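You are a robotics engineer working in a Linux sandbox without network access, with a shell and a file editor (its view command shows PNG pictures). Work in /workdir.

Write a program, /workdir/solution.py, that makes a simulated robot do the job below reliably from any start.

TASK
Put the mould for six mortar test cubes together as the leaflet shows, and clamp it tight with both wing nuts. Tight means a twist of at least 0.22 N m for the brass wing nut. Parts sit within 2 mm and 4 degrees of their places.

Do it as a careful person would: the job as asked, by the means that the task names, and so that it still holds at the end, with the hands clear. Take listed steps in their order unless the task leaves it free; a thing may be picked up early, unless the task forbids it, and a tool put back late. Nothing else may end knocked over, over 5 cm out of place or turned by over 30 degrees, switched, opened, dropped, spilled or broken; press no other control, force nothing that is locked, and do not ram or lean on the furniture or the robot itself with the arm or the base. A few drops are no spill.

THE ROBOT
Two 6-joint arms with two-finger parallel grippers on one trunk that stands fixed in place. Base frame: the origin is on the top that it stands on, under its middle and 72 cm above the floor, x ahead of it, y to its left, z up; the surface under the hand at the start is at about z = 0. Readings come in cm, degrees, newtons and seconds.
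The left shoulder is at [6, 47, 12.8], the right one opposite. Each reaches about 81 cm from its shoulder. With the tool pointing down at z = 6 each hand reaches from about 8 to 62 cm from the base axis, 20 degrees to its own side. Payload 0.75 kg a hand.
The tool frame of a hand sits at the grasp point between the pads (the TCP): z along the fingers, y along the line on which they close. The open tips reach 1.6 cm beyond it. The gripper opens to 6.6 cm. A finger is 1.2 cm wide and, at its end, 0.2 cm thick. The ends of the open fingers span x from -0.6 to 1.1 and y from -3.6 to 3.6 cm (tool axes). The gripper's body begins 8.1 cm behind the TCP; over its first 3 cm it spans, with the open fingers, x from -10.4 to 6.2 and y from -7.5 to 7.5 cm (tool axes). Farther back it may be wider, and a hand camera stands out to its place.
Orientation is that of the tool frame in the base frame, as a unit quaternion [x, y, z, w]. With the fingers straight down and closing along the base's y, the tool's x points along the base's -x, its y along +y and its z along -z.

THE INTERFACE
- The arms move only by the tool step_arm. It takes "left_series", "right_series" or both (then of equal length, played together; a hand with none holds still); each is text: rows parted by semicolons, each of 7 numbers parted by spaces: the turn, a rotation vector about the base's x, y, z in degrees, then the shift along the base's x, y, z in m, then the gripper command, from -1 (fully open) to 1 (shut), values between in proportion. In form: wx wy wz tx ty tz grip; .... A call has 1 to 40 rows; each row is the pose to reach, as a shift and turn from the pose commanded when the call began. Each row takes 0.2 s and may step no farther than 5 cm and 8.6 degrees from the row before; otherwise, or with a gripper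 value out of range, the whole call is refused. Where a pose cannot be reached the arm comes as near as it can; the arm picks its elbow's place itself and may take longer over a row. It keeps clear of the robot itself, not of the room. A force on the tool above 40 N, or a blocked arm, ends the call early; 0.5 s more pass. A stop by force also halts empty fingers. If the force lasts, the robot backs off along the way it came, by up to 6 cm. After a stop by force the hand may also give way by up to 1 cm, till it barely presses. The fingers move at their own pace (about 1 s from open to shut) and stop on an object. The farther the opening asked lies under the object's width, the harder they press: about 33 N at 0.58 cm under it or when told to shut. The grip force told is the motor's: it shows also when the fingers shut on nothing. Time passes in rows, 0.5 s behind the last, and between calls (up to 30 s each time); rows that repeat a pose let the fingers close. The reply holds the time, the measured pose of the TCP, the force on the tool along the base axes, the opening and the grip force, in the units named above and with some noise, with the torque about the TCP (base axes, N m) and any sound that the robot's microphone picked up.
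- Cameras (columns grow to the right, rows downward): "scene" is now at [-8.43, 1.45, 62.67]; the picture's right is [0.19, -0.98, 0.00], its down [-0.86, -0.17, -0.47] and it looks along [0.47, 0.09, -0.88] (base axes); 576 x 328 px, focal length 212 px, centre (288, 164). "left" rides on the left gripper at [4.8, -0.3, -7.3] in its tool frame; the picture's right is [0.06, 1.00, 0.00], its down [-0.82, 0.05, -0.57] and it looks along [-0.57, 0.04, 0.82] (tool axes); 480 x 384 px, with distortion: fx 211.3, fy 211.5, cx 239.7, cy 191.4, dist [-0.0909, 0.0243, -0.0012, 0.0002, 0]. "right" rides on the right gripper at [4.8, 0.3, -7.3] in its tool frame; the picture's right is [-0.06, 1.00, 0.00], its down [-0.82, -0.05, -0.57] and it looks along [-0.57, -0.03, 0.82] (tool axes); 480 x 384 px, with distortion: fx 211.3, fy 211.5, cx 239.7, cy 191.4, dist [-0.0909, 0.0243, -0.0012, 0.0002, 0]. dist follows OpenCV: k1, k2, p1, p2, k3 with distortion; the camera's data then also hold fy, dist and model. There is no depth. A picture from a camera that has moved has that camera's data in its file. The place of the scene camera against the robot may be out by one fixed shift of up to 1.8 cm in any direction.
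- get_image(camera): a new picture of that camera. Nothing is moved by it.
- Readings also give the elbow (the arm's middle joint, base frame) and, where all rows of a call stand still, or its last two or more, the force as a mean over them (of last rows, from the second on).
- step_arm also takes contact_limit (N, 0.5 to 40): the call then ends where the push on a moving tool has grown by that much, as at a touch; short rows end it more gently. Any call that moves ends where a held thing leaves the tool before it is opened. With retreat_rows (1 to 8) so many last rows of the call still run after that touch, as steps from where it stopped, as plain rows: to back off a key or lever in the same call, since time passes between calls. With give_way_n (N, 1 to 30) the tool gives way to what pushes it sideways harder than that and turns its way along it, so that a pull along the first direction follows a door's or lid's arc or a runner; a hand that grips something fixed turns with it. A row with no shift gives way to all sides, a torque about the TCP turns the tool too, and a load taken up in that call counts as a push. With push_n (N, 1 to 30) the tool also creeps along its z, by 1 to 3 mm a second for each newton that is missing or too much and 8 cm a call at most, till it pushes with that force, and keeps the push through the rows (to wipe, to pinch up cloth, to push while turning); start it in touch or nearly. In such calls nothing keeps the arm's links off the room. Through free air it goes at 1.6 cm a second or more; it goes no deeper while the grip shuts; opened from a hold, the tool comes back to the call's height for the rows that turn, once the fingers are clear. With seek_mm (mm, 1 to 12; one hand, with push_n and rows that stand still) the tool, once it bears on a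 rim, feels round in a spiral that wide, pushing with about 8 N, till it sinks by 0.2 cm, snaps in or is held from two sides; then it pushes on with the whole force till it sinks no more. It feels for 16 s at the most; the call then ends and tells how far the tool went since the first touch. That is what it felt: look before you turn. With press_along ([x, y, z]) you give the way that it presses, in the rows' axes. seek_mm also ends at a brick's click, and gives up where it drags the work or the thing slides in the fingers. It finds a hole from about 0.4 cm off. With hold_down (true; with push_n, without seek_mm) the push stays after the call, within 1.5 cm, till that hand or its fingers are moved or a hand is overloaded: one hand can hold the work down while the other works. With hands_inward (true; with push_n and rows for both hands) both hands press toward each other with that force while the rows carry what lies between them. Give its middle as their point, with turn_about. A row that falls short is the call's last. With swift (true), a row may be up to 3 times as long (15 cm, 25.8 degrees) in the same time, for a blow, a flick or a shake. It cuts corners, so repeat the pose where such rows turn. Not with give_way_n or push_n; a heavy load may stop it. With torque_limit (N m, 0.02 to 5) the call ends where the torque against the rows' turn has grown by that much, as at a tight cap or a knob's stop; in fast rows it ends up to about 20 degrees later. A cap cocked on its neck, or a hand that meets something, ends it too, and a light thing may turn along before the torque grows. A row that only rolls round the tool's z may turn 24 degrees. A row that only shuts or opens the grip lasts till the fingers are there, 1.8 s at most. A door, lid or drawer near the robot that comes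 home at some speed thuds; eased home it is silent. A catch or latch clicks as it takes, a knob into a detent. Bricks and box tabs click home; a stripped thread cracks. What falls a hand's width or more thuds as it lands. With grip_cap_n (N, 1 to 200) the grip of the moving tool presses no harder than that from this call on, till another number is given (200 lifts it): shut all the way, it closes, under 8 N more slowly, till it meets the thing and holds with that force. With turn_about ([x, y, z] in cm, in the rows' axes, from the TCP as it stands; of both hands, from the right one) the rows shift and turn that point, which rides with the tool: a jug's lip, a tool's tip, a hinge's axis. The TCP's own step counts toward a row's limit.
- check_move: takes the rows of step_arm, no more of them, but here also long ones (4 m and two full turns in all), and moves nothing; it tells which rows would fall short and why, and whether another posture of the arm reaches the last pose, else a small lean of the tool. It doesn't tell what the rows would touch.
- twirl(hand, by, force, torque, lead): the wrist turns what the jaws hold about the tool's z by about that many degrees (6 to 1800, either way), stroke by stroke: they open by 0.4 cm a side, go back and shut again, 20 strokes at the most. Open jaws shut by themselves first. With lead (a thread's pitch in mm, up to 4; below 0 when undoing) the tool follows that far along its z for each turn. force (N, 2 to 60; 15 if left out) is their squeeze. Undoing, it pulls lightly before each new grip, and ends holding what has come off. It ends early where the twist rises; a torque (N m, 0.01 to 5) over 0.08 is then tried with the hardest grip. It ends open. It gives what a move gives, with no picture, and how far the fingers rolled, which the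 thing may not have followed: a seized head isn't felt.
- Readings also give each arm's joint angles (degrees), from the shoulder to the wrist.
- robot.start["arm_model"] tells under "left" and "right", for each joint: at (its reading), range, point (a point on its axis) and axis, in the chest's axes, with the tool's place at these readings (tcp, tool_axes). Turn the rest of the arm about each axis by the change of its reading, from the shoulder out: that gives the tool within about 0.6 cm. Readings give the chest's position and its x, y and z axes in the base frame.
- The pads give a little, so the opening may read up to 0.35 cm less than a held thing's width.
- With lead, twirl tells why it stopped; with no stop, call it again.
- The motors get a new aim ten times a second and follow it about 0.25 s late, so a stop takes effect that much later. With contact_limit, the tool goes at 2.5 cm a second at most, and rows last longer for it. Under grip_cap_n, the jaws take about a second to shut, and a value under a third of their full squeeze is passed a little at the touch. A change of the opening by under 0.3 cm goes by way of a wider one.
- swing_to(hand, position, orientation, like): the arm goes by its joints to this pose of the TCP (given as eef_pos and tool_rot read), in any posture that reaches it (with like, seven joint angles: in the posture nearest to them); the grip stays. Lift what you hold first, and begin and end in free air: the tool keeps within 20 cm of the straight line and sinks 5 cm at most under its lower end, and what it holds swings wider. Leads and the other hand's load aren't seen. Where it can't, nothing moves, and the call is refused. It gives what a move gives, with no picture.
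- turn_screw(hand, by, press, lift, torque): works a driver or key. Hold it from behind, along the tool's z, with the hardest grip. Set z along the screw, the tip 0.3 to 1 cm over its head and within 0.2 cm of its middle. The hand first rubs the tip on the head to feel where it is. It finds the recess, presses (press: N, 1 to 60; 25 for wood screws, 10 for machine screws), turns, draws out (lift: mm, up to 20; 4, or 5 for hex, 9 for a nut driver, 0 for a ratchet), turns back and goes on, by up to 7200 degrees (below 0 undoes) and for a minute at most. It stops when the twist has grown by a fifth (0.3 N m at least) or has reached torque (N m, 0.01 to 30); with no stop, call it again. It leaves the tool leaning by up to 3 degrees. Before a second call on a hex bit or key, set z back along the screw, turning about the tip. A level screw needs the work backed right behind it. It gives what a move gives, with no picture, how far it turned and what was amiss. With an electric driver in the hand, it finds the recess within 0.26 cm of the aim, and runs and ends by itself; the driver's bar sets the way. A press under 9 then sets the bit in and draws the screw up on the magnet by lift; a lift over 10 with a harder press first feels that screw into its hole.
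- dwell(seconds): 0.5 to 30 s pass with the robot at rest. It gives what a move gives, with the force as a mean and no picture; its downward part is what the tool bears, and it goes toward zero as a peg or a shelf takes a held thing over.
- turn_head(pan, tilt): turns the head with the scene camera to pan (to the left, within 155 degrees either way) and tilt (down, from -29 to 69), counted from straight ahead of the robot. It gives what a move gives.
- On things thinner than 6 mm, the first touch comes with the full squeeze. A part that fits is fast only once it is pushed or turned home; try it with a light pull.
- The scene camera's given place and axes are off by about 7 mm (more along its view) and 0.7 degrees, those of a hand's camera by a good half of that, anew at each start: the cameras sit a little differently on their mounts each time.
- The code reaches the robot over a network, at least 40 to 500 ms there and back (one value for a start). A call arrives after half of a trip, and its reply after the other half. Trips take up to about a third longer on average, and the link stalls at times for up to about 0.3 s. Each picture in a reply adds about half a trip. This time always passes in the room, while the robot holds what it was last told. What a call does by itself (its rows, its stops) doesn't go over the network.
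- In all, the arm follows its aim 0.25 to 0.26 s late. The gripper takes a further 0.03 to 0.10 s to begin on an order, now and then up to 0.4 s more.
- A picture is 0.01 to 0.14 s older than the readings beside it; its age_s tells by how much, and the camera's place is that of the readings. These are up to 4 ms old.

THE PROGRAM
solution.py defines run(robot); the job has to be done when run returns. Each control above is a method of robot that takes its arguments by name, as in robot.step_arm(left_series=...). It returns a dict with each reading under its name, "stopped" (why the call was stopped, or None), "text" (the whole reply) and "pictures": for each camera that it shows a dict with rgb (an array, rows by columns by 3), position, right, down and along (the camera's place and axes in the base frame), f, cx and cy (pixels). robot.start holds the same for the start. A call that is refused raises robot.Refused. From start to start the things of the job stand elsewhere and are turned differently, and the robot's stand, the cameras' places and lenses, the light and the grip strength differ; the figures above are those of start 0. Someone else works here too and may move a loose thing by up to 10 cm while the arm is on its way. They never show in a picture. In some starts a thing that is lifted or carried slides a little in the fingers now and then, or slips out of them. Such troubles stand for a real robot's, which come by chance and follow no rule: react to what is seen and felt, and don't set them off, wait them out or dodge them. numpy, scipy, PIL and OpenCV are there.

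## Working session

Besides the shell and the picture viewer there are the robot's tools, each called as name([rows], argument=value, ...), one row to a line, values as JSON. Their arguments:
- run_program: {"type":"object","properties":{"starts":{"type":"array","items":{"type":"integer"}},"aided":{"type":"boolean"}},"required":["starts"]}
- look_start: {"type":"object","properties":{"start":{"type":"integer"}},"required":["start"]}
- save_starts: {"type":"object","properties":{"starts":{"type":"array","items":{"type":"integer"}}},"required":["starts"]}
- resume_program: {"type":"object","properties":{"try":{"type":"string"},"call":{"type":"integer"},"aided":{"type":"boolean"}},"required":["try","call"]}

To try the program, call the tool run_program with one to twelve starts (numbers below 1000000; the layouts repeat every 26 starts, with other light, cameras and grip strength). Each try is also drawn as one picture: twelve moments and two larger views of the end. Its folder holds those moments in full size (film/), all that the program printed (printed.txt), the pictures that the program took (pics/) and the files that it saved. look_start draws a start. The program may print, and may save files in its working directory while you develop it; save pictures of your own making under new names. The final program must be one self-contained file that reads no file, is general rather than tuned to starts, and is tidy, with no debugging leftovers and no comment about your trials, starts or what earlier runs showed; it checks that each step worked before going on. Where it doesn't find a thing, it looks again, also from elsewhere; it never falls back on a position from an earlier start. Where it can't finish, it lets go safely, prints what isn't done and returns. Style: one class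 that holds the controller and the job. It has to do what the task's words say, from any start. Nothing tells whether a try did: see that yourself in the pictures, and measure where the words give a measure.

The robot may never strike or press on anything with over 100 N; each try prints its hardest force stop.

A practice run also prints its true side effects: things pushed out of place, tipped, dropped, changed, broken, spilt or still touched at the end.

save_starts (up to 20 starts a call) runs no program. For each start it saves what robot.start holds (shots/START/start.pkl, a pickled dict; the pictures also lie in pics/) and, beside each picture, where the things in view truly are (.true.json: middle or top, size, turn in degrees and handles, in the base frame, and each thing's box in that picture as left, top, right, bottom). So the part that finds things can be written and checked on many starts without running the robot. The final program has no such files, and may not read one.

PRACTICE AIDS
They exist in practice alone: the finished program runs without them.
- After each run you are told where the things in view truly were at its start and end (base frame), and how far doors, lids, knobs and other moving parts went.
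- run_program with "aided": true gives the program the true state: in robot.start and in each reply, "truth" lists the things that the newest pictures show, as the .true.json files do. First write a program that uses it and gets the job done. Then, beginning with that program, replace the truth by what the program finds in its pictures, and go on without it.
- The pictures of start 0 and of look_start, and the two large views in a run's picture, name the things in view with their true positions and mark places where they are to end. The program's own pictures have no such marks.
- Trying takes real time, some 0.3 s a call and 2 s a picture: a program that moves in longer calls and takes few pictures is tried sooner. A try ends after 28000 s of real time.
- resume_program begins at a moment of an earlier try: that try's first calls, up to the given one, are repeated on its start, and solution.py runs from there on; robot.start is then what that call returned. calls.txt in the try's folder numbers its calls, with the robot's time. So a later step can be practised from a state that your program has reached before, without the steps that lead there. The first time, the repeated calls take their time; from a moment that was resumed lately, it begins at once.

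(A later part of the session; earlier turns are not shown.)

```bash
cd /workdir && cat src/p2_core.py
```

```text
# ---------------------------------------------------------------------------- the job

WOBBLE = np.repeat([0.08, 0.2 * DEG], 3)
ON_TABLE = np.array([1.2, 1.2, 0.01, 0.001, 0.001, 5 * DEG])
IN_RACK = np.array([0.05, 0.05, 0.02, 0.8 * DEG, 0.2 * DEG, 0.8 * DEG])
IN_HAND = np.array([0.1, 0.06, 0.1, 1.5 * DEG, 2 * DEG, 1.2 * DEG])
SEATED = np.array([0.04, 0.04, 0.02, 0.3 * DEG, 0.3 * DEG, 0.3 * DEG])
SLID = np.array([0.5, 0.06, 0.5, 1.5 * DEG, 10 * DEG, 1.2 * DEG])
ON_STUD = np.array([0.02, 0.02, 0.1, 0.3 * DEG, 0.3 * DEG, 6 * DEG])
NUT_FOOT, STROKE_END, TIGHT_NM = 7.0, 100 * DEG, 0.6
STOCK = {'plate': 1, 'rack': 1, 'middle wall': 1, 'outer wall': 2, 'yoke': 2, 'nut': 2}
PAD, WIDE_OPEN, STEEPEST = np.array([0.3, 0, 1.1]), 6.6, 56


def new_grip(pose, width, pad=PAD, cost=0.0):
    """A way to hold a thing: the tool's pose in the thing's frame."""
    return Record(pose=pose, width=width, opening=min(WIDE_OPEN, width + 1.6), pad=pad, cost=cost)


def handling(body, pinches, height, leans, pad=PAD, **rest):
    """How a kind of part is held: by a block of it, from above across the first of the pinches, or in any way.

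    Over its seat the tool leans by steepest degrees at most; the part is brought to the height over, begins to
    engage at enter and is let go at release; fingers opened to tamp push it on.  Its outline hardly changes in the
    turns rolls, and not at all upside down if it flips.  It comes upright when set down with one of the tilts.
    """
    middle, half = body.mean(0), np.ptp(body, axis=0) / 2
    usual = [new_grip(hand_at(height * Z, (half_turn - 90 * pinches[0][0]) * DEG, lean * DEG) @ level(*-pad),
                      2 * half @ pinches[0], pad) for lean in leans for half_turn in (0, 180)]
    long, other = half > 5, []
    for axis, sign, angle in product(pinches, (1, -1), range(0, 360, 15 if long.any() else 5)):
        ahead = turn(axis * angle * DEG) @ np.roll(axis, 1)
        place = middle - np.clip(4 * ahead, -1, 1) * (half - 1.15).clip(0) * ~long
        for offset in (0, 0.7, -0.7, 1.4, -1.4) if long.any() else (0,):
            pose = frame(np.c_[np.cross(sign * axis, ahead), sign * axis, ahead], place + offset * long)
            other.append(new_grip(pose @ level(*-PAD), 2 * half @ axis, cost=10 + 10 * abs(offset)))
    return Record(**{'usual': usual, 'other': other, 'height': height, 'flips': False, 'tilts': (0,), **rest})


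WALL = handling(block(0.6, 9.5, 5), (X, Z), 3.1, range(-30, 31, 5), steepest=36, over=8.5, enter=1.6, release=-0.2,
                tamp=0.0, rolls=(Y, 2), flips=True)
HANDLING = {
    'middle wall': WALL,
    'outer wall': WALL,
    'partition': handling(block(2.75, 0.3, 5), (X, Y, Z), 3.5, range(0, 46, 3), steepest=47, over=7.8, enter=5.0,
                          release=2.0, tamp=3.0, rolls=(Y, 4), flips=True),
    'yoke': handling(block(7.6, 1.2, 1.8, 0.8), (Y, Z), 1.05, range(0, 31, 5), steepest=36, over=3.6, enter=2.1,
                     release=0.2, tamp=1.4, rolls=(X, 4)),
    'nut': handling(block(2, 0.55, 2.04, 1.24), (X,), 1.7, range(0, 31, 5), 0.45 * Z, steepest=2, over=3.0, enter=1.3,
                    rolls=(X, 12), tilts=(0, 25, -25))}
HANDLING['nut'].other += [new_grip(hand_at(0.75 * Z, (half_turn + yaw) * DEG, lean * DEG) @ level(*-PAD), 1.6,
                                   cost=20 + abs(yaw) / 3)
                          for half_turn, yaw, lean in product((0, 180), range(-30, 31, 15), range(-30, 31, 15))]


class MouldJob:
    """The controller of both arms, what it believes about the room, and the steps of the job."""

    def __init__(self, robot):
        self.robot = robot
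        self.random = np.random.default_rng(0)
        self.state, self.covariance = np.zeros(0), np.zeros((0, 0))
        self.scene_error = self.more_state(np.repeat([0.8, 0.6 * DEG], 3))
        self.arms = {name: self.new_arm(name, side) for name, side in (('left', 1), ('right', -1))}
        self.left, self.right = self.arms.values()
        self.things = []
        self.table_chroma = {}
        self.read(robot.start)

    # ------------------------------------------------------------------------ belief

    def more_state(self, spread):
        span = slice(len(self.state), len(self.state) + len(spread))
        self.state, self.covariance = np.pad(self.state, (0, len(spread))), np.pad(self.covariance, (0, len(spread)))
        self.covariance[span, span] = np.diag(np.square(spread))
        return span

    def new_arm(self, name, side):
        start = self.robot.start
        model, chest = start['arm_model'][name], np.array(start['chest position']) * Z
        tool = frame(Rotation.from_quat(start[name + '_tool_rot']).as_matrix(), start[name + '_eef_pos'])
        return Record(name=name, side=side, home=np.radians(model['at'])[JOINTS],
                      limits=np.radians(model['range'])[JOINTS], points=np.array(model['point'])[JOINTS] + chest,
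                      axes=unit(np.array(model['axis'])[JOINTS]), shoulder=model['point'][1] + chest,
                      home_tool=frame(Rotation.from_matrix(np.transpose(model['tool_axes'])).as_matrix(),
                                      model['tcp'] + chest),
                      mount=inverse(tool) @ camera_frame(start['pictures'][name]),
                      offsets=self.more_state(np.array([1.8, 1.2, 1.2, 3.5, 2.2, 1.8]) * DEG),
                      mount_error=self.more_state([0.3, 0.3, 0.5] + [0.4 * DEG] * 3), wobble=self.more_state(WOBBLE),
                      band=DEAD_BAND, sag=-1.1 * DEG * np.eye(6)[1], aim=None, grip=-1.0, seen_from=tool, load=None,
                      hold=None)

    def read(self, reply):
        """Take in a reply; the joint angles are sharpened with the tool's pose, which is read more finely."""
        self.reply = reply
        for name, arm in self.arms.items():
            joints = np.radians(reply[name + '_joint angles'])[JOINTS]
            told = frame(Rotation.from_quat(reply[name + '_tool_rot']).as_matrix(), reply[name + '_eef_pos'])
            pose, twists = forward(arm, joints)
            weights = np.repeat([0.012, 0.05 * DEG], 3) ** -2.0
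            arm.joints = joints + condition(np.zeros(6), np.eye(6) * (0.035 * DEG) ** 2, tool_jacobian(pose, twists),
                                            gap(told, pose), weights)[0]
            arm.opening = reply[name + '_opening']

    def linked(self, pose, jacobian, span):
        """Follow a frame by the small step that a span of the state holds."""
        pose, jacobian = pose @ nudge(self.state[span]), jacobian.copy()
        jacobian[:, span] += adjoint(pose)
        return pose, jacobian

    def locate(self, item):
        """The true pose of a tool or a thing, and its twist for each entry of the state."""
        jacobian = np.zeros((6, len(self.state)))
        if item is None:
            return SAME, jacobian
        if hasattr(item, 'joints'):
            pose, jacobian[:, item.offsets] = forward(item, item.joints + self.state[item.offsets])
            return self.linked(pose, jacobian, item.wobble)
        pose, jacobian = self.locate(item.parent)
        pose, jacobian = self.linked(pose @ item.pivot, jacobian, item.span)
        return pose @ item.rest, jacobian

    def pose(self, item):
        return self.locate(item)[0]

    def locate_camera(self, picture):
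        if picture.arm is None:
            return self.linked(picture.told, np.zeros((6, len(self.state))), picture.error)
        pose, jacobian = self.locate(picture.arm)
        return self.linked(pose @ picture.arm.mount, jacobian, picture.arm.mount_error)

    def new_thing(self, kind, parent, pose, spread):
        thing = Record(number=len(self.things), kind=kind, shape=SHAPES[kind], span=self.more_state(np.zeros(6)),
                       rested=None, rank=0, waits=kind in HANDLING)
        self.things.append(thing)
        self.put(thing, parent, pose, spread)
        return thing

    def put(self, thing, parent, pose, spread, pivot=None):
        """Believe afresh that a thing has this pose on its parent, unsure by spread about the pivot."""
        pivot = level(*pose[:3, 3]) if pivot is None else pivot
        thing.parent, thing.pivot, thing.rest, thing.lost = parent, pivot, inverse(pivot) @ pose, False
        self.state[thing.span] = self.covariance[thing.span] = self.covariance[:, thing.span] = 0
        self.doubt(thing.span, spread)

    def lose(self, thing):
        """Break off the present attempt, since a thing is not where it is believed to be."""
        self.put(thing, None, self.pose(thing), ON_TABLE)
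        thing.lost = True
        for arm in self.arms.values():
            arm.load = None if arm.load is thing else arm.load
        raise InterruptedError(f'the {thing.kind} is not where it should be')

    def doubt(self, span, spread, axes=np.eye(3)):
        root = np.kron(np.eye(2), axes) * spread
        self.covariance[span, span] += root @ root.T

    def all_of(self, kind):
        return [thing for thing in self.things if thing.kind == kind]

    # ------------------------------------------------------------------------ seeing

    def snap(self, arm=None):
        """A new picture from an arm's camera, or from the scene camera."""
        name = arm.name if arm else 'scene'
        data = self.robot.get_image(camera=name)['pictures'][name]
        lens = Record(fx=data['f'], fy=data.get('fy', data['f']), cx=data['cx'], cy=data['cy'],
                      distortion=np.array(data.get('dist', np.zeros(5)), float))
        picture = Record(arm=arm, lens=lens, told=camera_frame(data), error=self.scene_error, subject=None,
                         image=cv2.GaussianBlur(data['rgb'].astype(np.float32), (0, 0), 0.6))
        if arm:
            arm.joints = backward(arm, picture.told @ inverse(arm.mount), arm.joints)
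        for each in self.arms.values():
            self.age_wobble(each)
        height, width = picture.image.shape[:2]
        pixels = np.mgrid[4:width:8, 4:height:8].reshape(2, -1).T
        colours = picture.image[pixels[:, 1], pixels[:, 0]]
        red, blue = chroma(colours).T
        wood = self.on_bench(ground(lens, picture.told, pixels, 0)) & (colours.max(1) > 70)
        wood &= (-0.5 < blue) & (blue < -0.06) & (-0.06 < red) & (red < 0.32)
        if wood.sum() > 40:
            self.table_chroma[name] = np.median(chroma(colours[wood]), 0)
        picture.table = self.table_chroma.get(name, np.array([0.1, -0.18]))
        picture.hands = [part for each in self.arms.values() if each is not arm for part in self.hand(each)]
        return picture

    def age_wobble(self, arm):
        """The part of a hand's error that the joint offsets leave over fades as the hand moves on."""
        tool = forward(arm, arm.joints)[0]
        kept = np.exp(-np.linalg.norm(gap(tool, arm.seen_from) * np.repeat([1, 15], 3)) / 20 - 0.005)
        arm.seen_from = tool
        self.state[arm.wobble] *= kept
        self.covariance[arm.wobble] *= kept
        self.covariance[:, arm.wobble] *= kept
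        self.doubt(arm.wobble, WOBBLE * np.sqrt(1 - kept ** 2))

    @staticmethod
    def on_bench(points):
        return (points[..., 0] > -3) & (points[..., 0] < 60) & (np.abs(points[..., 1]) < 62)

    def hand(self, arm):
        tool, jacobian = self.locate(arm)
        return [(body, pose, jacobian) for body, pose in hand_bodies(tool, arm.opening)]

    def marks(self, picture, with_fingers=False):
        """Points on the edges that the picture should show, and how each moves with the state."""
        camera, camera_jacobian = self.locate_camera(picture)
        things = [thing for thing in self.things if not thing.lost]
        bodies = [(thing.shape, *self.locate(thing)) for thing in things]
        fingers = self.hand(picture.arm)[:2] if picture.arm else []
        blockers = bodies + fingers + picture.hands
        subjects = [(thing.number, body) for thing, body in zip(things, bodies)
                    if picture.subject in (None, thing.number, self.family(thing.number))]
        size, columns = np.array(picture.image.shape[1::-1]), []
        for owner, (body, pose, jacobian) in subjects + [(-1, finger) for finger in fingers if with_fingers]:
            view = inverse(camera) @ pose
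            eye = inverse(view)[:3, 3]
            points = body.point + body.radius[:, None] * unit(np.cross(body.along, eye - body.point))
            rays, seen = unit(eye - points), apply(view, points)
            facing = np.c_[(body.face * rays).sum(1), (body.other_face * rays).sum(1)]
            pixels = project(picture.lens, seen)
            tangents = (project(picture.lens, apply(view, points + 0.01 * body.along)) - pixels) * 100
            wanted = np.arange(len(points)) * 0.618 % 1 < np.linalg.norm(tangents, axis=1) * body.spacing / 4
            wanted &= (body.radius != 0) | (facing.max(1, initial=0) > 0.05) | (owner < 0)
            i = np.flatnonzero(wanted & (seen[:, 2] > 2) & ((pixels > 4) & (pixels < size - 5)).all(1))
            outline = (body.radius[i] != 0) | (facing[i].min(1, initial=0) < 0)
            outward = np.where((outline & (body.kind[i] != HOLE))[:, None], body.face[i], 0) + body.other_face[i]
            outward = np.where(body.radius[i, None] != 0, points[i] - body.point[i], outward)
            outward = body.face[i] if owner < 0 else outward
            slopes = np.stack([project(picture.lens, apply(view, points[i] + 0.001 * axis)) - pixels[i]
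                               for axis in np.eye(3)], -1) * 1000
            normals = unit(tangents[i, ::-1] * (1, -1))
            gradients = np.einsum('np,npi->ni', normals, slopes)
            signs = np.sign((gradients * outward).sum(1, keepdims=True) + 1e-12)
            gradients, points = signs * gradients @ pose[:3, :3].T, apply(pose, points[i])
            columns.append((np.full(len(i), owner), body.number[i] + 1000 * len(columns), body.kind[i],
                            np.full(len(i), body.colour), outline, points, seen[i, 2], pixels[i], normals * signs,
                            np.c_[gradients, np.cross(points, gradients)] @ (jacobian - camera_jacobian)))
        names = 'owner', 'edge', 'kind', 'colour', 'outline', 'point', 'depth', 'pixel', 'normal', 'rows'
        marks = Record(**{name: np.concatenate(column) for name, column in zip(names, zip(*columns))})
        keep = np.ones(len(marks.owner), bool)
        for body, pose, _ in blockers:
            i, local = np.flatnonzero(keep & (marks.owner >= 0)), inverse(pose)
            keep[i] = ~hidden(body, apply(local, camera[:3, 3]), apply(local, marks.point[i]))
        i = np.flatnonzero(keep)
        a, b = i[cKDTree(marks.pixel[i]).query_pairs(5, output_type='ndarray')].T
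        apart = np.abs(((marks.pixel[a] - marks.pixel[b]) * marks.normal[a]).sum(1))
        clash = (marks.edge[a] != marks.edge[b]) & (np.abs((marks.normal[a] * marks.normal[b]).sum(1)) > 0.95)
        clash &= (apart > 0.25) & (apart < 2.8)
        crowded = np.isin(np.arange(len(keep)), np.r_[a[clash], b[clash]])
        keep &= ~crowded | marks.outline
        _, which, counts = np.unique(marks.edge * keep, return_inverse=True, return_counts=True)
        noise = np.where(crowded, 1.0, 0.25) + (0.015 * picture.lens.fx / marks.depth) ** 2
        marks.weight = 1 / noise / np.maximum(1, counts[which] / 4)
        marks.say = np.where(marks.outline, 1, 0.4) / np.maximum(1, counts[which] / 4)
        marks.blur = (0.035 * picture.lens.fx / marks.depth)[:, None]
        return Record(**{name: column[keep] for name, column in vars(marks).items()})

    def family(self, owner):
        """The number of the thing that carries this one, or its own."""
        parent = self.things[owner].parent if owner >= 0 else None
        return getattr(parent, 'number', owner)

    def lock_on(self, picture, marks, reach):
        """Move the state to where the marks meet edges, one rigid group after the other."""
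        offsets, scores = edge_peaks(picture, marks, reach)
        offsets = offsets + (marks.rows @ self.state)[:, None]
        families = np.array([self.family(owner) for owner in range(len(self.things))] + [-1])[marks.owner]
        groups = sorted((families == f for f in set(families)), key=lambda group: -group.sum())
        groups += [(marks.owner == owner) for owner in set(marks.owner) if self.family(owner) != owner]
        mean, covariance = self.state, self.covariance
        for group in groups:
            i = np.flatnonzero(group)
            i = i[::1 + len(i) // 400]
            if len(i) < 8:
                continue
            rows, guess = marks.rows[i], mean
            root = np.linalg.cholesky(covariance + 1e-11 * np.eye(len(mean)))
            spread = rows @ root
            if (spread ** 2).sum(1).mean() > 0.8:
                columns = np.arange(scores.shape[1]) + np.rint(2 * rows @ (mean - self.state))[:, None].astype(int)
                shifted = np.take_along_axis(scores[i], columns.clip(0, scores.shape[1] - 1), 1)
                shifted[(columns < 0) | (columns >= scores.shape[1])] = 0
                guess = mean + root @ best_guess(spread, shifted, reach, self.random)
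            for width in (2.0, 1.4, 1.0):
                values, trust = nearest_edges(offsets[i], scores[i], rows @ guess, width)
                guess, narrower = condition(mean, covariance, rows, values, trust * marks.weight[i] / width ** 2 / 2)
            if trust.mean() > 0.42:
                mean, covariance = guess, narrower
        self.state = mean

    def match(self, picture, start, with_fingers):
        """The belief that a picture leads to from a first guess, and how well each thing's edges are then met."""
        mean, covariance, self.state = self.state, self.covariance, start
        result = Record(state=mean, covariance=covariance, merit=-np.inf, spread=0,
                        shown=np.zeros(len(self.things) + 1), support=np.zeros(len(self.things) + 1))
        marks = self.marks(picture, with_fingers)
        if len(marks.owner) >= 8:
            result.spread = np.percentile(np.sqrt(((marks.rows @ covariance) * marks.rows).sum(1)), 98)
        if result.spread > 0.9:
            self.lock_on(picture, marks, int(np.clip(3.5 * result.spread + 3, 6, 45)))
        for widths in ((2.0, 1.5, 1.2), (1.2, 1.0, 0.8), (0.8, 0.7)):
            marks = self.marks(picture, with_fingers)
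            if len(marks.owner) < 8:
                break
            offsets, scores = edge_peaks(picture, marks, 4)
            offsets = offsets + (marks.rows @ self.state)[:, None]
            slots, count = marks.owner % len(result.shown), len(result.shown)
            result.shown = np.bincount(slots, minlength=count)
            for width in widths:
                values, trust = nearest_edges(offsets, scores, marks.rows @ self.state, width)
                near = nearest_edges(offsets, scores, marks.rows @ self.state, np.hypot(width, marks.blur))[1]
                result.support = np.bincount(slots, near * marks.say, count) / np.bincount(slots, marks.say, count).clip(1)
                accepted = ((result.support > 0.4) & (result.shown >= 8))[slots]
                self.state, result.covariance = condition(mean, covariance, marks.rows, values,
                                                          trust * marks.weight * accepted)
            result.state, result.merit = self.state, ((trust - 0.45) * marks.say).sum()
        self.state = mean
        return result

    def fit(self, picture, thing=None, with_fingers=False):
        """Update the belief from a picture; with a thing, from several first guesses and only if that is met."""
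        self.seen = self.match(picture, self.state, with_fingers)
        for tries in range(12 if thing and self.seen.spread > 1.5 else 0):
            if self.seen.support[thing.number] > 0.76 or tries > 2 and thing is not self.plate and self.met(thing):
                break
            start = self.random.multivariate_normal(self.state, self.covariance, check_valid='ignore')
            self.seen = max(self.seen, self.match(picture, start, with_fingers), key=lambda result: result.merit)
        if thing is None or self.met(thing):
            self.state, self.covariance = self.seen.state, self.seen.covariance

    def look(self, arm, thing=None, with_fingers=False):
        picture = self.snap(arm)
        self.fit(picture, thing, with_fingers)
        return picture

    def keep(self, picture, thing):
        """Make a hand camera's picture usable for one thing after the hand has moved on."""
        picture.told, picture.error = self.locate_camera(picture)[0], self.more_state(WOBBLE)
        picture.hands, picture.arm, picture.subject = picture.hands + self.hand(picture.arm)[:2], None, thing.number
        return picture

    def choose(self, pictures, thing, parent, poses, spread):
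        """Believe that the thing has that one of the poses which fits the pictures best."""
        state, covariance, outcomes = self.state, self.covariance, []
        for pose in poses:
            self.state, self.covariance, seen = state.copy(), covariance.copy(), []
            self.put(thing, parent, pose, spread, pivot=pose @ level(*thing.shape.middle))
            for picture in pictures:
                self.fit(picture)
                seen.append(self.seen)
            shown = sum(each.shown for each in seen)
            support = sum(each.support * each.shown for each in seen) / shown.clip(1)
            outcomes.append(((shown * (support - 0.45))[thing.number], self.state, self.covariance, thing.pivot,
                             thing.rest, Record(shown=shown, support=support)))
        self.note('choose', thing.kind, np.array([outcome[0] for outcome in outcomes]).round().astype(int))
        _, self.state, self.covariance, thing.pivot, thing.rest, self.seen = max(outcomes, key=lambda each: each[0])

    def met(self, thing):
        """Whether the last picture showed the thing where it is believed to be."""
        enough = 0.49 if thing.shape.colour in ('shiny', 'grey') else 0.68
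        return self.seen.shown[thing.number] >= 12 and self.seen.support[thing.number] > enough

    def view_for(self, picture, kind):
        """A picture's camera, and a mask of what has the colour of a kind of thing and is not yet explained."""
        camera, colour = self.locate_camera(picture)[0], SHAPES[kind].colour
        mask = likeness('bright' if colour == 'shiny' else colour, picture.image, picture.table).astype(np.float32)
        solid = (mask > 0.5).astype(np.uint8)
        if kind == 'rack':
            brush = np.ones((round(3.3 * picture.lens.fx / max(camera[2, 3], 10)) | 1,) * 2, np.uint8)
            solid[cv2.dilate(cv2.morphologyEx(solid, cv2.MORPH_OPEN, brush), brush) > 0] = 0
        if kind == 'nut':
            _, blobs, sizes, centres = cv2.connectedComponentsWithStats(solid)
            depths = apply(inverse(camera), ground(picture.lens, camera, np.nan_to_num(centres), 1))[:, 2]
            solid[(sizes[:, cv2.CC_STAT_AREA] * (depths / picture.lens.fx) ** 2 > 16)[blobs]] = 0
        for thing in self.all_of(kind):
            points = apply(inverse(camera) @ self.pose(thing), thing.shape.cloud)
            points = points[points[:, 2] > 0.5 * np.linalg.norm(points, axis=1)]
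            if len(points) and not thing.lost:
                outline = cv2.convexHull(project(picture.lens, points).round().astype(np.int32))
                for image in (mask, solid):
                    cv2.polylines(cv2.fillConvexPoly(image, outline, 0), [outline], True, 0, 2)
        return Record(lens=picture.lens, camera=camera, pixels=np.argwhere(solid)[:, ::-1],
                      mask=cv2.GaussianBlur(np.pad(mask[1:-1, 1:-1], 1), (0, 0), 0.7))

    def seeds(self, views, height, near):
        """Points that the masks cover: at a height for one view, at any height for several."""
        seeds = [np.zeros((0, 3))]
        for view in views:
            heights = height if len(views) == 1 else self.random.uniform(0.2, 7.5, 30000)
            if len(view.pixels):
                seeds.append(ground(view.lens, view.camera, self.random.choice(view.pixels, 30000), heights))
        seeds = self.random.permutation(np.vstack(seeds))
        seeds = seeds[self.on_bench(seeds) & (near is None or np.hypot(*(seeds[:, :2] - near[:2]).T) < 18)][:30000]
        if len(views) > 1 and len(seeds):
            cover = sum(sample(view.mask, project(view.lens, apply(inverse(view.camera), seeds))[None])[0]
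                        for view in views)
            seeds = seeds[np.argsort(-cover.round(), kind='stable')]
        return seeds[:5000]

    def search(self, pictures, kind, near=None, tumbled=False):
        """Likely poses of a kind of thing, best first, each with its score; one picture finds it only on the table."""
        body, views = SHAPES[kind], [self.view_for(picture, kind) for picture in pictures]
        middles, aloft = np.mean(body.blocks, 1), tumbled and len(views) > 1
        seeds = self.seeds(views, body.half.min() if tumbled else middles[:, 2].mean(), near)
        if not len(seeds):
            return []
        rests = CUBE_TURNS[np.abs(CUBE_TURNS[:, 2]) @ body.half < 3] if tumbled else np.eye(3)[None]
        rotations = Rotation.from_rotvec(self.random.uniform(-np.pi, np.pi, (len(seeds), 1)) * Z).as_matrix()
        rotations = rotations @ self.random.choice(rests, len(seeds))
        centres = seeds + (rotations @ (body.middle - self.random.choice(middles, len(seeds)))[..., None])[..., 0]
        levers = np.sqrt((body.half ** 2).sum() - body.half ** 2)
        steps = (1.5, 1.0, 0.6, 0.4, 0.25, 0.15)
        for step in (*np.repeat(steps, 1 + aloft), 0):
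            lowest = (rotations[:, 2] @ (body.corners - body.middle).T).min(1)
            centres[:, 2] = np.maximum(centres[:, 2] * aloft, -lowest)
            origins = centres - rotations @ body.middle
            scores = np.mean([contrast(view, body.blocks, rotations, origins) for view in views], 0)
            extents = (rotations * body.half @ np.swapaxes(rotations, 1, 2)).reshape(-1, 9)
            best = distinct(scores * self.on_bench(centres), np.c_[centres, extents * aloft],
                            np.median(body.half) / 2 if aloft else 2.2)
            found = [(scores[i], frame(rotations[i], origins[i])) for i in best]
            jitter = self.random.normal(size=(100 * len(best), 6)) * step
            jitter[:len(best)] = 0
            centres, rotations = np.tile(centres[best], (100, 1)) + jitter[:, :3], np.tile(rotations[best], (100, 1, 1))
            turns = jitter[:, 3:] / levers if aloft else jitter[:, 5:] * rotations[:, 2] * 1.5 / body.half.max()
            rotations = rotations @ Rotation.from_rotvec(turns).as_matrix()
        return found
```

```bash
cd /workdir && cat src/p3_motion.py; sed -n 1,260p src/p4_job.py
```

```text
    # ------------------------------------------------------------------------ moving

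    def swing(self, arm, joints):
        """Go by the joints to these angles; the commanded pose is then known exactly."""
        pose = forward(arm, joints + arm.sag)[0]
        with suppress(self.robot.Refused):
            self.read(self.robot.swing_to(hand=arm.name, position=pose[:3, 3].tolist(),
                                          orientation=Rotation.from_matrix(pose[:3, :3]).as_quat().tolist(),
                                          like=np.insert(joints / DEG, 2, 0).tolist()))
            arm.aim = joints + arm.sag

    def take_aim(self, arm):
        """Command the pose that the arm already has."""
        arm.aim = arm.joints + arm.sag
        self.swing(arm, arm.joints)

    @staticmethod
    def series(arm, aims, grip):
        """The robot's rows that lead the commanded pose through sets of joint angles."""
        origin = forward(arm, arm.aim)[0]
        steps = [gap(forward(arm, aim)[0], origin) for aim in aims]
        rows = [np.r_[step[3:] / DEG, step[:3] / 100, grip] for step in steps]
        return {arm.name + '_series': ';'.join(' '.join(f'{value:.6f}' for value in row) for row in rows)}

    def send(self, arm, aims, **limits):
        """Play one row for each set of joint angles; tells why the call was stopped, if it was."""
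        self.read(self.robot.step_arm(**self.series(arm, aims, arm.grip), **limits))
        arm.aim, stopped = aims[-1], self.reply['stopped']
        if stopped:
            self.take_aim(arm)
        if arm.load and (arm.opening < arm.hold.grip.width / 2 or 'left the tool' in (stopped or '')):
            self.lose(arm.load)
        return stopped

    def play(self, arm, path, pressing=False, **limits):
        """Send the joints along a path, aiming ahead by each one's sag and by the dead band it has to take up."""
        for first in range(0, len(path), 26):
            aims, last = [arm.aim], arm.joints
            slack = old_slack = np.clip(arm.aim - arm.sag - last, -arm.band, arm.band)
            for joints in path[first:first + 26]:
                slack, last = np.clip(slack + 20 * (joints - last), -arm.band, arm.band), joints
                step = gap(forward(arm, joints + arm.sag + slack)[0], forward(arm, aims[-1])[0])
                parts = int(max(np.linalg.norm(step[:3]) / 4.6, np.linalg.norm(step[3:]) / (8.2 * DEG))) + 1
                aims += list(np.linspace(aims[-1], joints + arm.sag + slack, parts + 1)[1:])
            stopped = self.send(arm, aims[1:] + aims[-1:], **limits)
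            if stopped:
                return stopped
            lag, taken_up = arm.aim - arm.sag - arm.joints, np.abs(slack) > 0.99 * arm.band
            surprise = (lag - np.where(taken_up, slack, np.clip(lag, -arm.band, arm.band))) * (not pressing)
            if np.abs(surprise).max() > 3 * DEG:
                self.take_aim(arm)
                return 'it fell short'
            if len(path) < 6:
                turned = taken_up & (slack * old_slack < 0)
                arm.band = np.clip(arm.band + 0.12 * turned * surprise * np.sign(slack), DEAD_BAND / 2, DEAD_BAND * 2)
            arm.sag = arm.sag + 0.6 * surprise
        return None

    def joints_for(self, arm, pose, joints):
        offsets = self.state[arm.offsets]
        return backward(arm, pose @ inverse(nudge(self.state[arm.wobble])), joints + offsets) - offsets

    def path(self, arm, goals, pace):
        """Joint angles that take the tool through true poses along straight lines."""
        start, path = self.pose(arm), [arm.joints]
        for goal in goals:
            for pose in line(arm, start, goal, pace):
                path.append(self.joints_for(arm, pose, path[-1]))
            start = goal
        return path[1:]

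    def move(self, arm, *goals, pace=3.2, **options):
        return self.play(arm, self.path(arm, goals, pace), **options)

    def miss(self, arm, goal):
        """How far, sideways and in height, the fingertips or the foot of the load are off their goal."""
        points = np.array([(0.3, 3, 1.6), (0.3, -3, 1.6), (0.3, 0, -3)])
        if arm.load:
            foot = box(arm.load.shape.low, arm.load.shape.high * (1, 1, 0.5))
            points = apply(inverse(self.pose(arm)) @ self.pose(arm.load), foot)
        errors = apply(goal, points) - apply(self.pose(arm), points)
        return np.hypot(*errors[:, :2].T).max(), np.abs(errors[:, 2]).max()

    def settle(self, arm, goal, sideways, height):
        """Correct the tool until its readings put it at the goal."""
        for _ in range(5):
            if np.all(np.less(self.miss(arm, goal), (sideways, height))):
                return
            self.move(arm, goal, pace=1.5)

    @staticmethod
    def rolled(arm):
        """The last joint's angle, counted clockwise as seen from behind the tool."""
        return arm.joints[5] * np.sign(arm.axes[5] @ arm.home_tool[:3, 2])

    def roll(self, arm, angle, pace, **limits):
        """Turn the last joint alone, clockwise as seen from behind the tool."""
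        step = angle * np.sign(arm.axes[5] @ arm.home_tool[:3, 2]) * np.eye(6)[5]
        aims = list(np.linspace(arm.aim, arm.aim + step, int(abs(angle) / pace) + 2)[1:])
        return self.send(arm, aims + aims[-1:] * 2, **limits)

    def set_fingers(self, arm, opening):
        if grip_command(opening) != arm.grip:
            arm.grip = grip_command(opening)
            self.send(arm, [arm.aim] * 2)

    @staticmethod
    def excess(arm, pose):
        """By how much the wrist would have to stretch beyond its reach."""
        return np.linalg.norm(wrist_from_shoulder(arm, pose)) - WRIST_REACH

    def within_reach(self, arm, pose):
        """The pose, drawn towards the shoulder or away from it as far as it has to be."""
        outward = (pose[:3, 3] - arm.shoulder) * (1, 1, 0)
        pose = level(*unit(outward) * max(0, NEAREST - np.linalg.norm(outward))) @ pose
        for _ in range(3):
            inward = -unit(wrist_from_shoulder(arm, pose) * (1, 1, 0))
            pose = level(*inward * max(0, self.excess(arm, pose) + 0.5)) @ pose
        return pose

    def can_reach(self, arm, pose):
        return self.excess(arm, pose) < 0 and abs(hand_angles(arm, pose)[0] - bearing(arm, pose)) < 160 * DEG

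    def clear_of_base(self, arm, pose, opening, margin):
        """Whether the robot lets the hand come this near to the arm's own base, and nearer by a margin."""
        if np.hypot(*(cloud_of(hand_bodies(pose, opening)) - arm.shoulder)[:, :2].T).min() > 13.5:
            return True
        pose = level(*unit((arm.shoulder - pose[:3, 3]) * (1, 1, 0)) * margin) @ pose
        path = self.path(arm, [frame(pose[:3, :3], (27, 28 * arm.side, 20)), level(z=8) @ pose, pose], 5)
        aims = [joints + arm.sag for joints in path[::-3][::-1]]
        return 'fall short' not in self.robot.check_move(**self.series(arm, aims, grip_command(opening)))['text']

    def raised(self, arm, *poses):
        """The first pose, lifted till the hand and its load pass over everything in all of them."""
        corners = [apply(pose, body.corners) for body, pose in hand_bodies(SAME, WIDE_OPEN)]
        if arm.load:
            corners.append(apply(inverse(self.pose(arm)) @ self.pose(arm.load), arm.load.shape.corners))
        lowest = min(apply(pose, np.vstack(corners))[:, 2].min() for pose in poses)
        tallest = max([apply(pose, body.corners)[:, 2].max() for body, pose in self.standing()] + [STUD_TOP])
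        return level(z=max(0, tallest + 1.8 - lowest)) @ poses[0]

    def standing(self, but=None):
        """The shapes and poses of the things that no hand holds."""
        return [(thing.shape, self.pose(thing)) for thing in self.things
                if thing is not but and not thing.lost and not hasattr(thing.parent, 'joints')]

    def way(self, arm, goal):
        """Poses that lead to a goal over the top of everything; large turns are made in the open."""
        start = self.pose(arm)
        stops = [self.within_reach(arm, self.raised(arm, pose)) for pose in (start, goal)]
        (yaw, tilt), (last_yaw, last_tilt) = hand_angles(arm, start), hand_angles(arm, goal)
        if np.hypot(last_yaw - yaw, np.linalg.norm(last_tilt - tilt)) > 60 * DEG:
            ends = [frame(stop[:3, :3], (25, 20 * arm.side, max(stop[2, 3] for stop in stops))) for stop in stops]
            place = self.raised(arm, *line(arm, *ends, 3))[:3, 3]
            stops[1:1] = [self.within_reach(arm, frame(end[:3, :3], place)) for end in ends]
        path = [start]
        for stop in stops + [goal]:
            if np.abs(gap(stop, path[-1]) * np.repeat([1, 20], 3)).max() > 0.3:
                path.append(stop)
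        return path[1:]

    def travel(self, arm, goal):
        """Go to a pose, with the other arm out of the way; after a stop, draw back and try once more."""
        other = self.other(arm)
        for _ in range(2):
            path = self.way(arm, goal)
            if any((stop[1, 3] - self.pose(other)[1, 3]) * arm.side < 16 for stop in path[1:] + [goal]):
                self.park(other)
            stopped = self.move(arm, *path)
            if not stopped:
                return
            self.move(arm, self.within_reach(arm, level(0, 2 * arm.side, 5) @ self.pose(arm)), pace=1.5)
            if not usual_posture(arm, arm.joints):
                self.swing(arm, backward(arm, hand_at((27, 28 * arm.side, 26), -55 * DEG * arm.side), arm.home))
        raise RuntimeError(f'the {arm.name} arm was stopped on its way: {stopped}')

    def other(self, arm):
        return self.right if arm is self.left else self.left

    def park(self, arm):
        self.travel(arm, hand_at((23, 28 * arm.side, 22), -55 * DEG * arm.side))

    # ------------------------------------------------------------------------ finding things

    def overviews(self):
        """Pictures from the head, with both hands lifted out of its way; each further one from elsewhere."""
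        pan, tilt = self.robot.start['head pan, tilt']
        for swing, x, y in ((0, 25, 22), (-25, 14, 30), (20, 36, 32)):
            for arm in self.arms.values():
                self.travel(arm, hand_at((x, y * arm.side, 34), -20 * DEG * arm.side))
            self.read(self.robot.turn_head(pan=pan + swing, tilt=tilt))
            yield self.snap()

    def survey(self):
        """Find every part on the table."""
        for picture in self.overviews():
            for kind, count in STOCK.items():
                poses = [pose for score, pose in self.search([picture], kind) if score > 0.5]
                for pose in poses[:count - len(self.all_of(kind))]:
                    pose = level(*pose[:3, 3], wrap(2 * heading(pose)) / 2)
                    thing = self.new_thing(kind, None, pose, ON_TABLE * (2, 2, 1, 1, 1, 5 if kind == 'nut' else 1))
                    for x, y in RACK_PLACES if kind == 'rack' else ():
                        self.new_thing('partition', thing, level(x, y, RACK_FLOOR), IN_RACK)
            if self.things:
                self.fit(picture)
            missing = [kind for kind, count in STOCK.items() if len(self.all_of(kind)) < count]
            if not missing:
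                self.plate, = self.all_of('plate')
                return
        raise RuntimeError('not found: ' + ', '.join(missing))

    def find_plate(self):
        """Look for the mould's base anew."""
        last = self.pose(self.plate)
        for picture in self.overviews():
            self.plate.lost = True
            poses = [level(*pose[:3, 3], heading(last) + wrap(2 * (heading(pose) - heading(last))) / 2)
                     for _, pose in self.search([picture], 'plate', near=last[:3, 3])[:3]]
            self.choose([picture], self.plate, None, poses + [last], ON_TABLE)
            if self.met(self.plate):
                self.doubt(self.plate.span, ON_TABLE / 4)
                return
        raise RuntimeError('the base cannot be found')

    def calibrate(self, arm):
        """Learn the arm's joint offsets and its camera's mount from several views of the plate."""
        views, good = ((-3, 9, 17, -40, 5), (-4, 5, 14, 10, 0), (0, 4, 13, -90, 5), (2, 14, 13, -100, 28)), 0
        for number, (x, y, z, yaw, lean) in enumerate(3 * views):
            if number in (2, 6) and good < number / 2:
                self.find_plate()
            place = self.pose(self.plate)[:3, 3] + (x, y * arm.side, z)
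            self.travel(arm, self.within_reach(arm, hand_at(place, yaw * arm.side * DEG, lean * DEG)))
            self.look(arm, self.plate, with_fingers=good < 3)
            good += self.met(self.plate)
            if good == len(views):
                return
        raise RuntimeError(f'the {arm.name} camera does not see the base')

    def nearest_arm(self, point):
        return min(self.arms.values(), key=lambda arm: np.linalg.norm(point - arm.shoulder))

    def look_round(self, thing, centre):
        """Three pictures of a place, from different sides."""
        arm, pictures = self.nearest_arm(centre), []
        ahead = np.arctan2(*(centre - arm.shoulder)[1::-1])
        for swing, lean in ((50, 15), (0, -15), (-50, 15)):
            pose = hand_at(centre, ahead + swing * DEG, lean * DEG) @ level(2.4, 0, -12.4)
            self.travel(arm, self.within_reach(arm, self.raised(arm, pose)))
            self.set_fingers(arm, WIDE_OPEN)
            pictures.append(self.keep(self.look(arm), thing))
        return pictures

    @staticmethod
    def look_alikes(thing, pose, foot):
        """Poses with the same outline; of two that cannot be told apart, the one that stood on the given foot."""
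        how, middle = HANDLING[thing.kind], thing.shape.middle
        axis, count = how.rolls
        for rolled in [pose @ about(middle, axis * 2 * np.pi * k / count) for k in range(count)]:
            twins = [rolled, rolled @ about(middle, np.pi * X)][:1 + how.flips]
            yield min(twins, key=lambda twin: np.linalg.norm(twin[:2, 3] - foot[:2]) - 10 * twin[2, 2])

    def find(self, thing, likely):
        """Look for a part that has been moved or has fallen; it may lie in any way. Tells the arm that saw it."""
        kind, last, middle = thing.kind, self.pose(thing), thing.shape.middle
        visited, under = [], apply(last, middle) * (1, 1, 0) + 2 * Z
        for picture in self.overviews():
            self.fit(picture)
            leads = [(score, apply(pose, middle)) for score, pose in self.search([picture], kind, tumbled=True)[:6]]
            leads = sorted(leads + [(0.55, under)], key=lambda lead: np.linalg.norm(lead[1] - under) / 50 - lead[0])
            self.note('leads', [np.r_[score, centre] for score, centre in leads])
            fresh = (centre for _, centre in leads if all(np.linalg.norm(centre - place) > 5 for place in visited))
            for centre in islice(fresh, 3):
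                visited.append(centre)
                pictures = self.look_round(thing, centre)
                found = self.search(pictures, kind, near=centre, tumbled=True)[:4]
                self.note('found', [np.r_[score, apply(pose, middle)] for score, pose in found])
                poses = [pose for score, rough in found if score > 0.6 * found[0][0]
                         for pose in self.look_alikes(thing, rough, last[:3, 3])]
                levers = np.sqrt((thing.shape.half ** 2).sum() - thing.shape.half ** 2)
                self.choose(pictures, thing, None, poses + likely, np.r_[0.3, 0.3, 0.3, 0.25 / levers])
                self.note('chosen', self.met(thing), self.seen.support[thing.number], self.pose(thing)[:3].ravel())
                if self.met(thing):
                    return self.nearest_arm(centre)
                thing.lost = True
        raise RuntimeError(f'the {kind} cannot be found')

    def find_lost(self, seats):
        """Find the parts that went astray, and those near them that they may have knocked out of place."""
        for thing in [thing for thing in self.things if thing.lost]:
            rested = [] if thing.rested is None else [thing.rested]
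            self.look(self.find(thing, rested + [self.pose(self.plate) @ seat for seat in seats]))
            for other in [other for other in self.things if other.waits and other is not thing
                          and self.seen.shown[other.number] > 40 and self.seen.support[other.number] < 0.5]:
                other.lost = True
                self.find(other, [self.pose(other)])

    def expect(self, pictures, thing, poses, spread):
        """See that a thing has the first of some poses on the plate, or else one of the others."""
        for choice in (poses[:1], poses):
            self.choose(pictures, thing, self.plate, choice, spread)
            if self.met(thing):
                return
        self.lose(thing)

    def faces_away(self, wall, picture):
        """Turns the belief about an outer wall round, and says so, if its grooves show on the other side."""
        merits, rests = [], (wall.rest @ level(yaw=np.pi), wall.rest)
        for wall.rest in rests:
            marks = self.marks(picture)
            y = apply(inverse(self.pose(wall)), marks.point)[:, 1]
            near = (marks.owner == wall.number) & (np.abs(y[:, None] - GROOVES).min(1) < 0.36)
            trust = nearest_edges(*edge_peaks(picture, marks, 3), np.zeros(len(y)), 0.6)[1]
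            merits.append((trust[near] - 0.6).sum())
        self.note('grooves', merits)
        if merits[0] > merits[1] + 3:
            wall.rest = rests[0]
        return wall.rest is rests[0]

    # ------------------------------------------------------------------------ planning

    @staticmethod
    def grips_off_the_ground(thing, pose, grips):
        """The grips, with fingertips that are near what the thing rests on set just over it."""
        floor = max(0, apply(pose, thing.shape.corners)[:, 2].min())
        for grip in grips:
            tool = pose @ grip.pose
            if thing.kind == 'nut' and abs(tool[2, 1]) < 0.4:
                tool = about(apply(tool, grip.pad), np.cross(tool[:3, 1], unit(tool[:3, 1] * (1, 1, 0)))) @ tool
            fingers = hand_bodies(tool, grip.opening)[:2]
            lift = floor + 0.06 - min(apply(place, body.corners)[:, 2].min() for body, place in fingers)
            tool = level(z=lift * (-0.4 * (grip.cost > 0) < lift < 0.55)) @ tool
            yield new_grip(inverse(pose) @ tool, grip.width, grip.pad, grip.cost)

    def holds(self, thing, poses, grips, margin, seating=False):
        """The ways in which an arm can reach a thing at one of the poses, each with a cost for how awkward it is."""
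        how, holds = HANDLING[thing.kind], []
        rise, steepest = (how.enter + 1.5, how.steepest) if seating else (2.5, STEEPEST)
        for grip, pose in product(grips, poses):
            tool = level(z=rise) @ pose @ grip.pose
            for arm in self.arms.values() if tilt_of(tool) < steepest else ():
                if self.can_reach(arm, tool):
                    backwards = abs(wrap(heading(tool @ DOWN) + arm.side * 60 * DEG)) > 110 * DEG
                    cost = (grip.cost + tilt_of(tool) + 2 * max(0, tilt_of(tool) - 35)
                            + 5 * max(-3, self.excess(arm, tool)) + (50 + 30 * seating) * backwards)
                    holds.append(Record(thing=thing, arm=arm, grip=grip, pose=pose, seating=seating, margin=margin,
                                        cost=cost, free=None))
        return holds

    def is_free(self, hold):
        """Whether the open hand has room in a hold, and the joints allow it."""
        if hold.free is None:
            pose = level(z=(HANDLING[hold.thing.kind].enter - 1.2) * hold.seating) @ hold.pose
            tool = pose @ hold.grip.pose
            hand = hand_bodies(tool, hold.grip.opening)
            others = self.standing(but=hold.thing) + [(hold.thing.shape, pose), (TRUNK, SAME)]
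            hold.free = (cloud_of(hand)[:, 2].min() > 0.02 and cloud_of(hand[2:])[:, 2].min() > 0.8
                         and room(hand, others) > hold.margin and within_limits(hold.arm, tool)
                         and self.clear_of_base(hold.arm, tool, hold.grip.opening, 0.4 + 2 * hold.margin))
        return hold.free

    def free_routes(self, routes):
        """Those lists of holds in which each is free, the easiest first."""
        routes = sorted(routes, key=lambda route: sum(hold.cost for hold in route))
        return (route for route in routes if all(self.is_free(hold) for hold in route))

    def by_one_hand(self, starts, ends):
        routes = [[start, end] for start in starts for end in ends if start.grip is end.grip and start.arm is end.arm]
        return next(self.free_routes(routes), None)

    def free_spots(self, thing, rotation):
        """Poses on bare table in which a thing rests turned so, the more central ones first."""
        picture = self.look(None)
        camera = inverse(self.locate_camera(picture)[0])
        bare = (np.abs(chroma(picture.image) - picture.table).max(-1) < 0.12) | (picture.image.max(-1) < 90)
        bare, half = bare.astype(np.float32), np.abs(rotation) @ thing.shape.half
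        rest = frame(rotation, half * Z - rotation @ thing.shape.middle)
        area = np.stack(np.meshgrid(*(np.linspace(-size, size, 11) for size in half[:2] + 2.5), 0.5), -1).reshape(-1, 3)
        others = [(body, inverse(pose)) for body, pose in self.standing(but=thing)]
        places = sorted(product(range(12, 46, 2), range(-44, 45, 2)), key=lambda at: abs(at[1]) + 0.3 * abs(at[0] - 18))
        for (x, y), yaw in product(places, range(0, 360, 45)):
            points = apply(level(x, y, 0, yaw * DEG), area)
            if (sample(bare, project(picture.lens, apply(camera, points))[None]).mean() > 0.9
                    and np.hypot(*points[:, :2].T).min() > 7
                    and all(np.hypot(*(points - arm.shoulder)[:, :2].T).min() > 14 for arm in self.arms.values())
                    and not any((np.abs(apply(local, points) - body.middle) < body.half + 0.5).all(1).any()
                                for body, local in others)):
                yield level(x, y, 0, yaw * DEG) @ rest

    def by_table(self, thing, starts, seat_holds):
        """A route to a spot where the thing stands upright and can be taken on to a seat with a usual grip."""
        how, routes = HANDLING[thing.kind], []
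        rests = [spin(tilt * DEG * X) for tilt in how.tilts]
        rests = [level(z=-apply(rest, thing.shape.corners)[:, 2].min()) @ rest for rest in rests]
        starts = [start for start in starts
                  if min(tilt_of(rest @ start.grip.pose) for rest in rests) < STEEPEST and self.is_free(start)]
        for spot in islice(self.free_spots(thing, np.eye(3)), 300) if starts and thing.kind != 'partition' else ():
            onward = self.by_one_hand(self.holds(thing, [spot], how.usual, 0.2), seat_holds)
            for rest in rests if onward else ():
                route = self.by_one_hand(starts, self.holds(thing, [spot @ rest], [start.grip for start in starts], 0.2))
                if route:
                    route[1].spot, route[1].cost = spot, route[1].cost + 200 * (1 - rest[2, 2])
                    routes.append(route + onward)
            if len(routes) >= 24:
                break
        return next((route[:2] for route in self.free_routes(routes)), None)

    def meeting(self, giving, taking, margin):
        """A pose of the thing in the air at which both holds can be had at once, with the hands in a V."""
        first, second = giving.grip, taking.grip
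        for openings in ((first.width, second.opening), (first.opening, second.width)):
            if room(hand_bodies(first.pose, openings[0]), hand_bodies(second.pose, openings[1])) < margin:
                return None
        up = -unit(first.pose[:3, 2] + second.pose[:3, 2])
        left = unit(second.pose[:3, 2] - first.pose[:3, 2]) * giving.arm.side
        centred = frame(np.array([np.cross(left, up), left, up])) @ level(*-giving.thing.shape.middle)
        for pitch, yaw in product((-15, 0, -30), (0, 20, -20)):
            pose = level(27, 0, 24, yaw * DEG) @ spin(pitch * DEG * Y) @ centred
            tools = [(hold.arm, pose @ hold.grip.pose @ level(z=-back)) for hold in (giving, taking) for back in (0, 16)]
            if all(self.can_reach(*each) and within_limits(*each) for each in tools):
                return pose
        return None

    def by_two_hands(self, starts, ends):
        """A route on which one hand passes the thing to the other."""
        easiest = {}
        for end, in self.free_routes([end] for end in ends):
            easiest.setdefault((end.arm.name, id(end.grip)), end)
        routes = [[start, end] for start in starts for end in easiest.values()
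                  if start.arm is not end.arm and -0.45 < start.grip.pose[:3, 2] @ end.grip.pose[:3, 2] < 0.35]
        return next((route for route in islice(self.free_routes(routes), 4000)
                     if self.meeting(*route, 0.4) is not None), None)

    def aside(self, thing, starts):
        """A route to a free spot, where the thing lies on the side that is nearest to its present underside."""
        rotations = CUBE_TURNS[np.abs(CUBE_TURNS[:, 2]) @ thing.shape.half < 3]
        rotation = rotations[np.argmax(rotations[:, 2] @ self.pose(thing)[2, :3])]
        starts = [start for start in starts if self.is_free(start)]
        for spot in islice(self.free_spots(thing, rotation), 1000) if starts else ():
            route = self.by_one_hand(starts, self.holds(thing, [spot], [start.grip for start in starts], 0.2))
            if route and np.linalg.norm((spot - self.pose(thing))[:2, 3]) > 10:
                route[1].spot = spot
                return route
```

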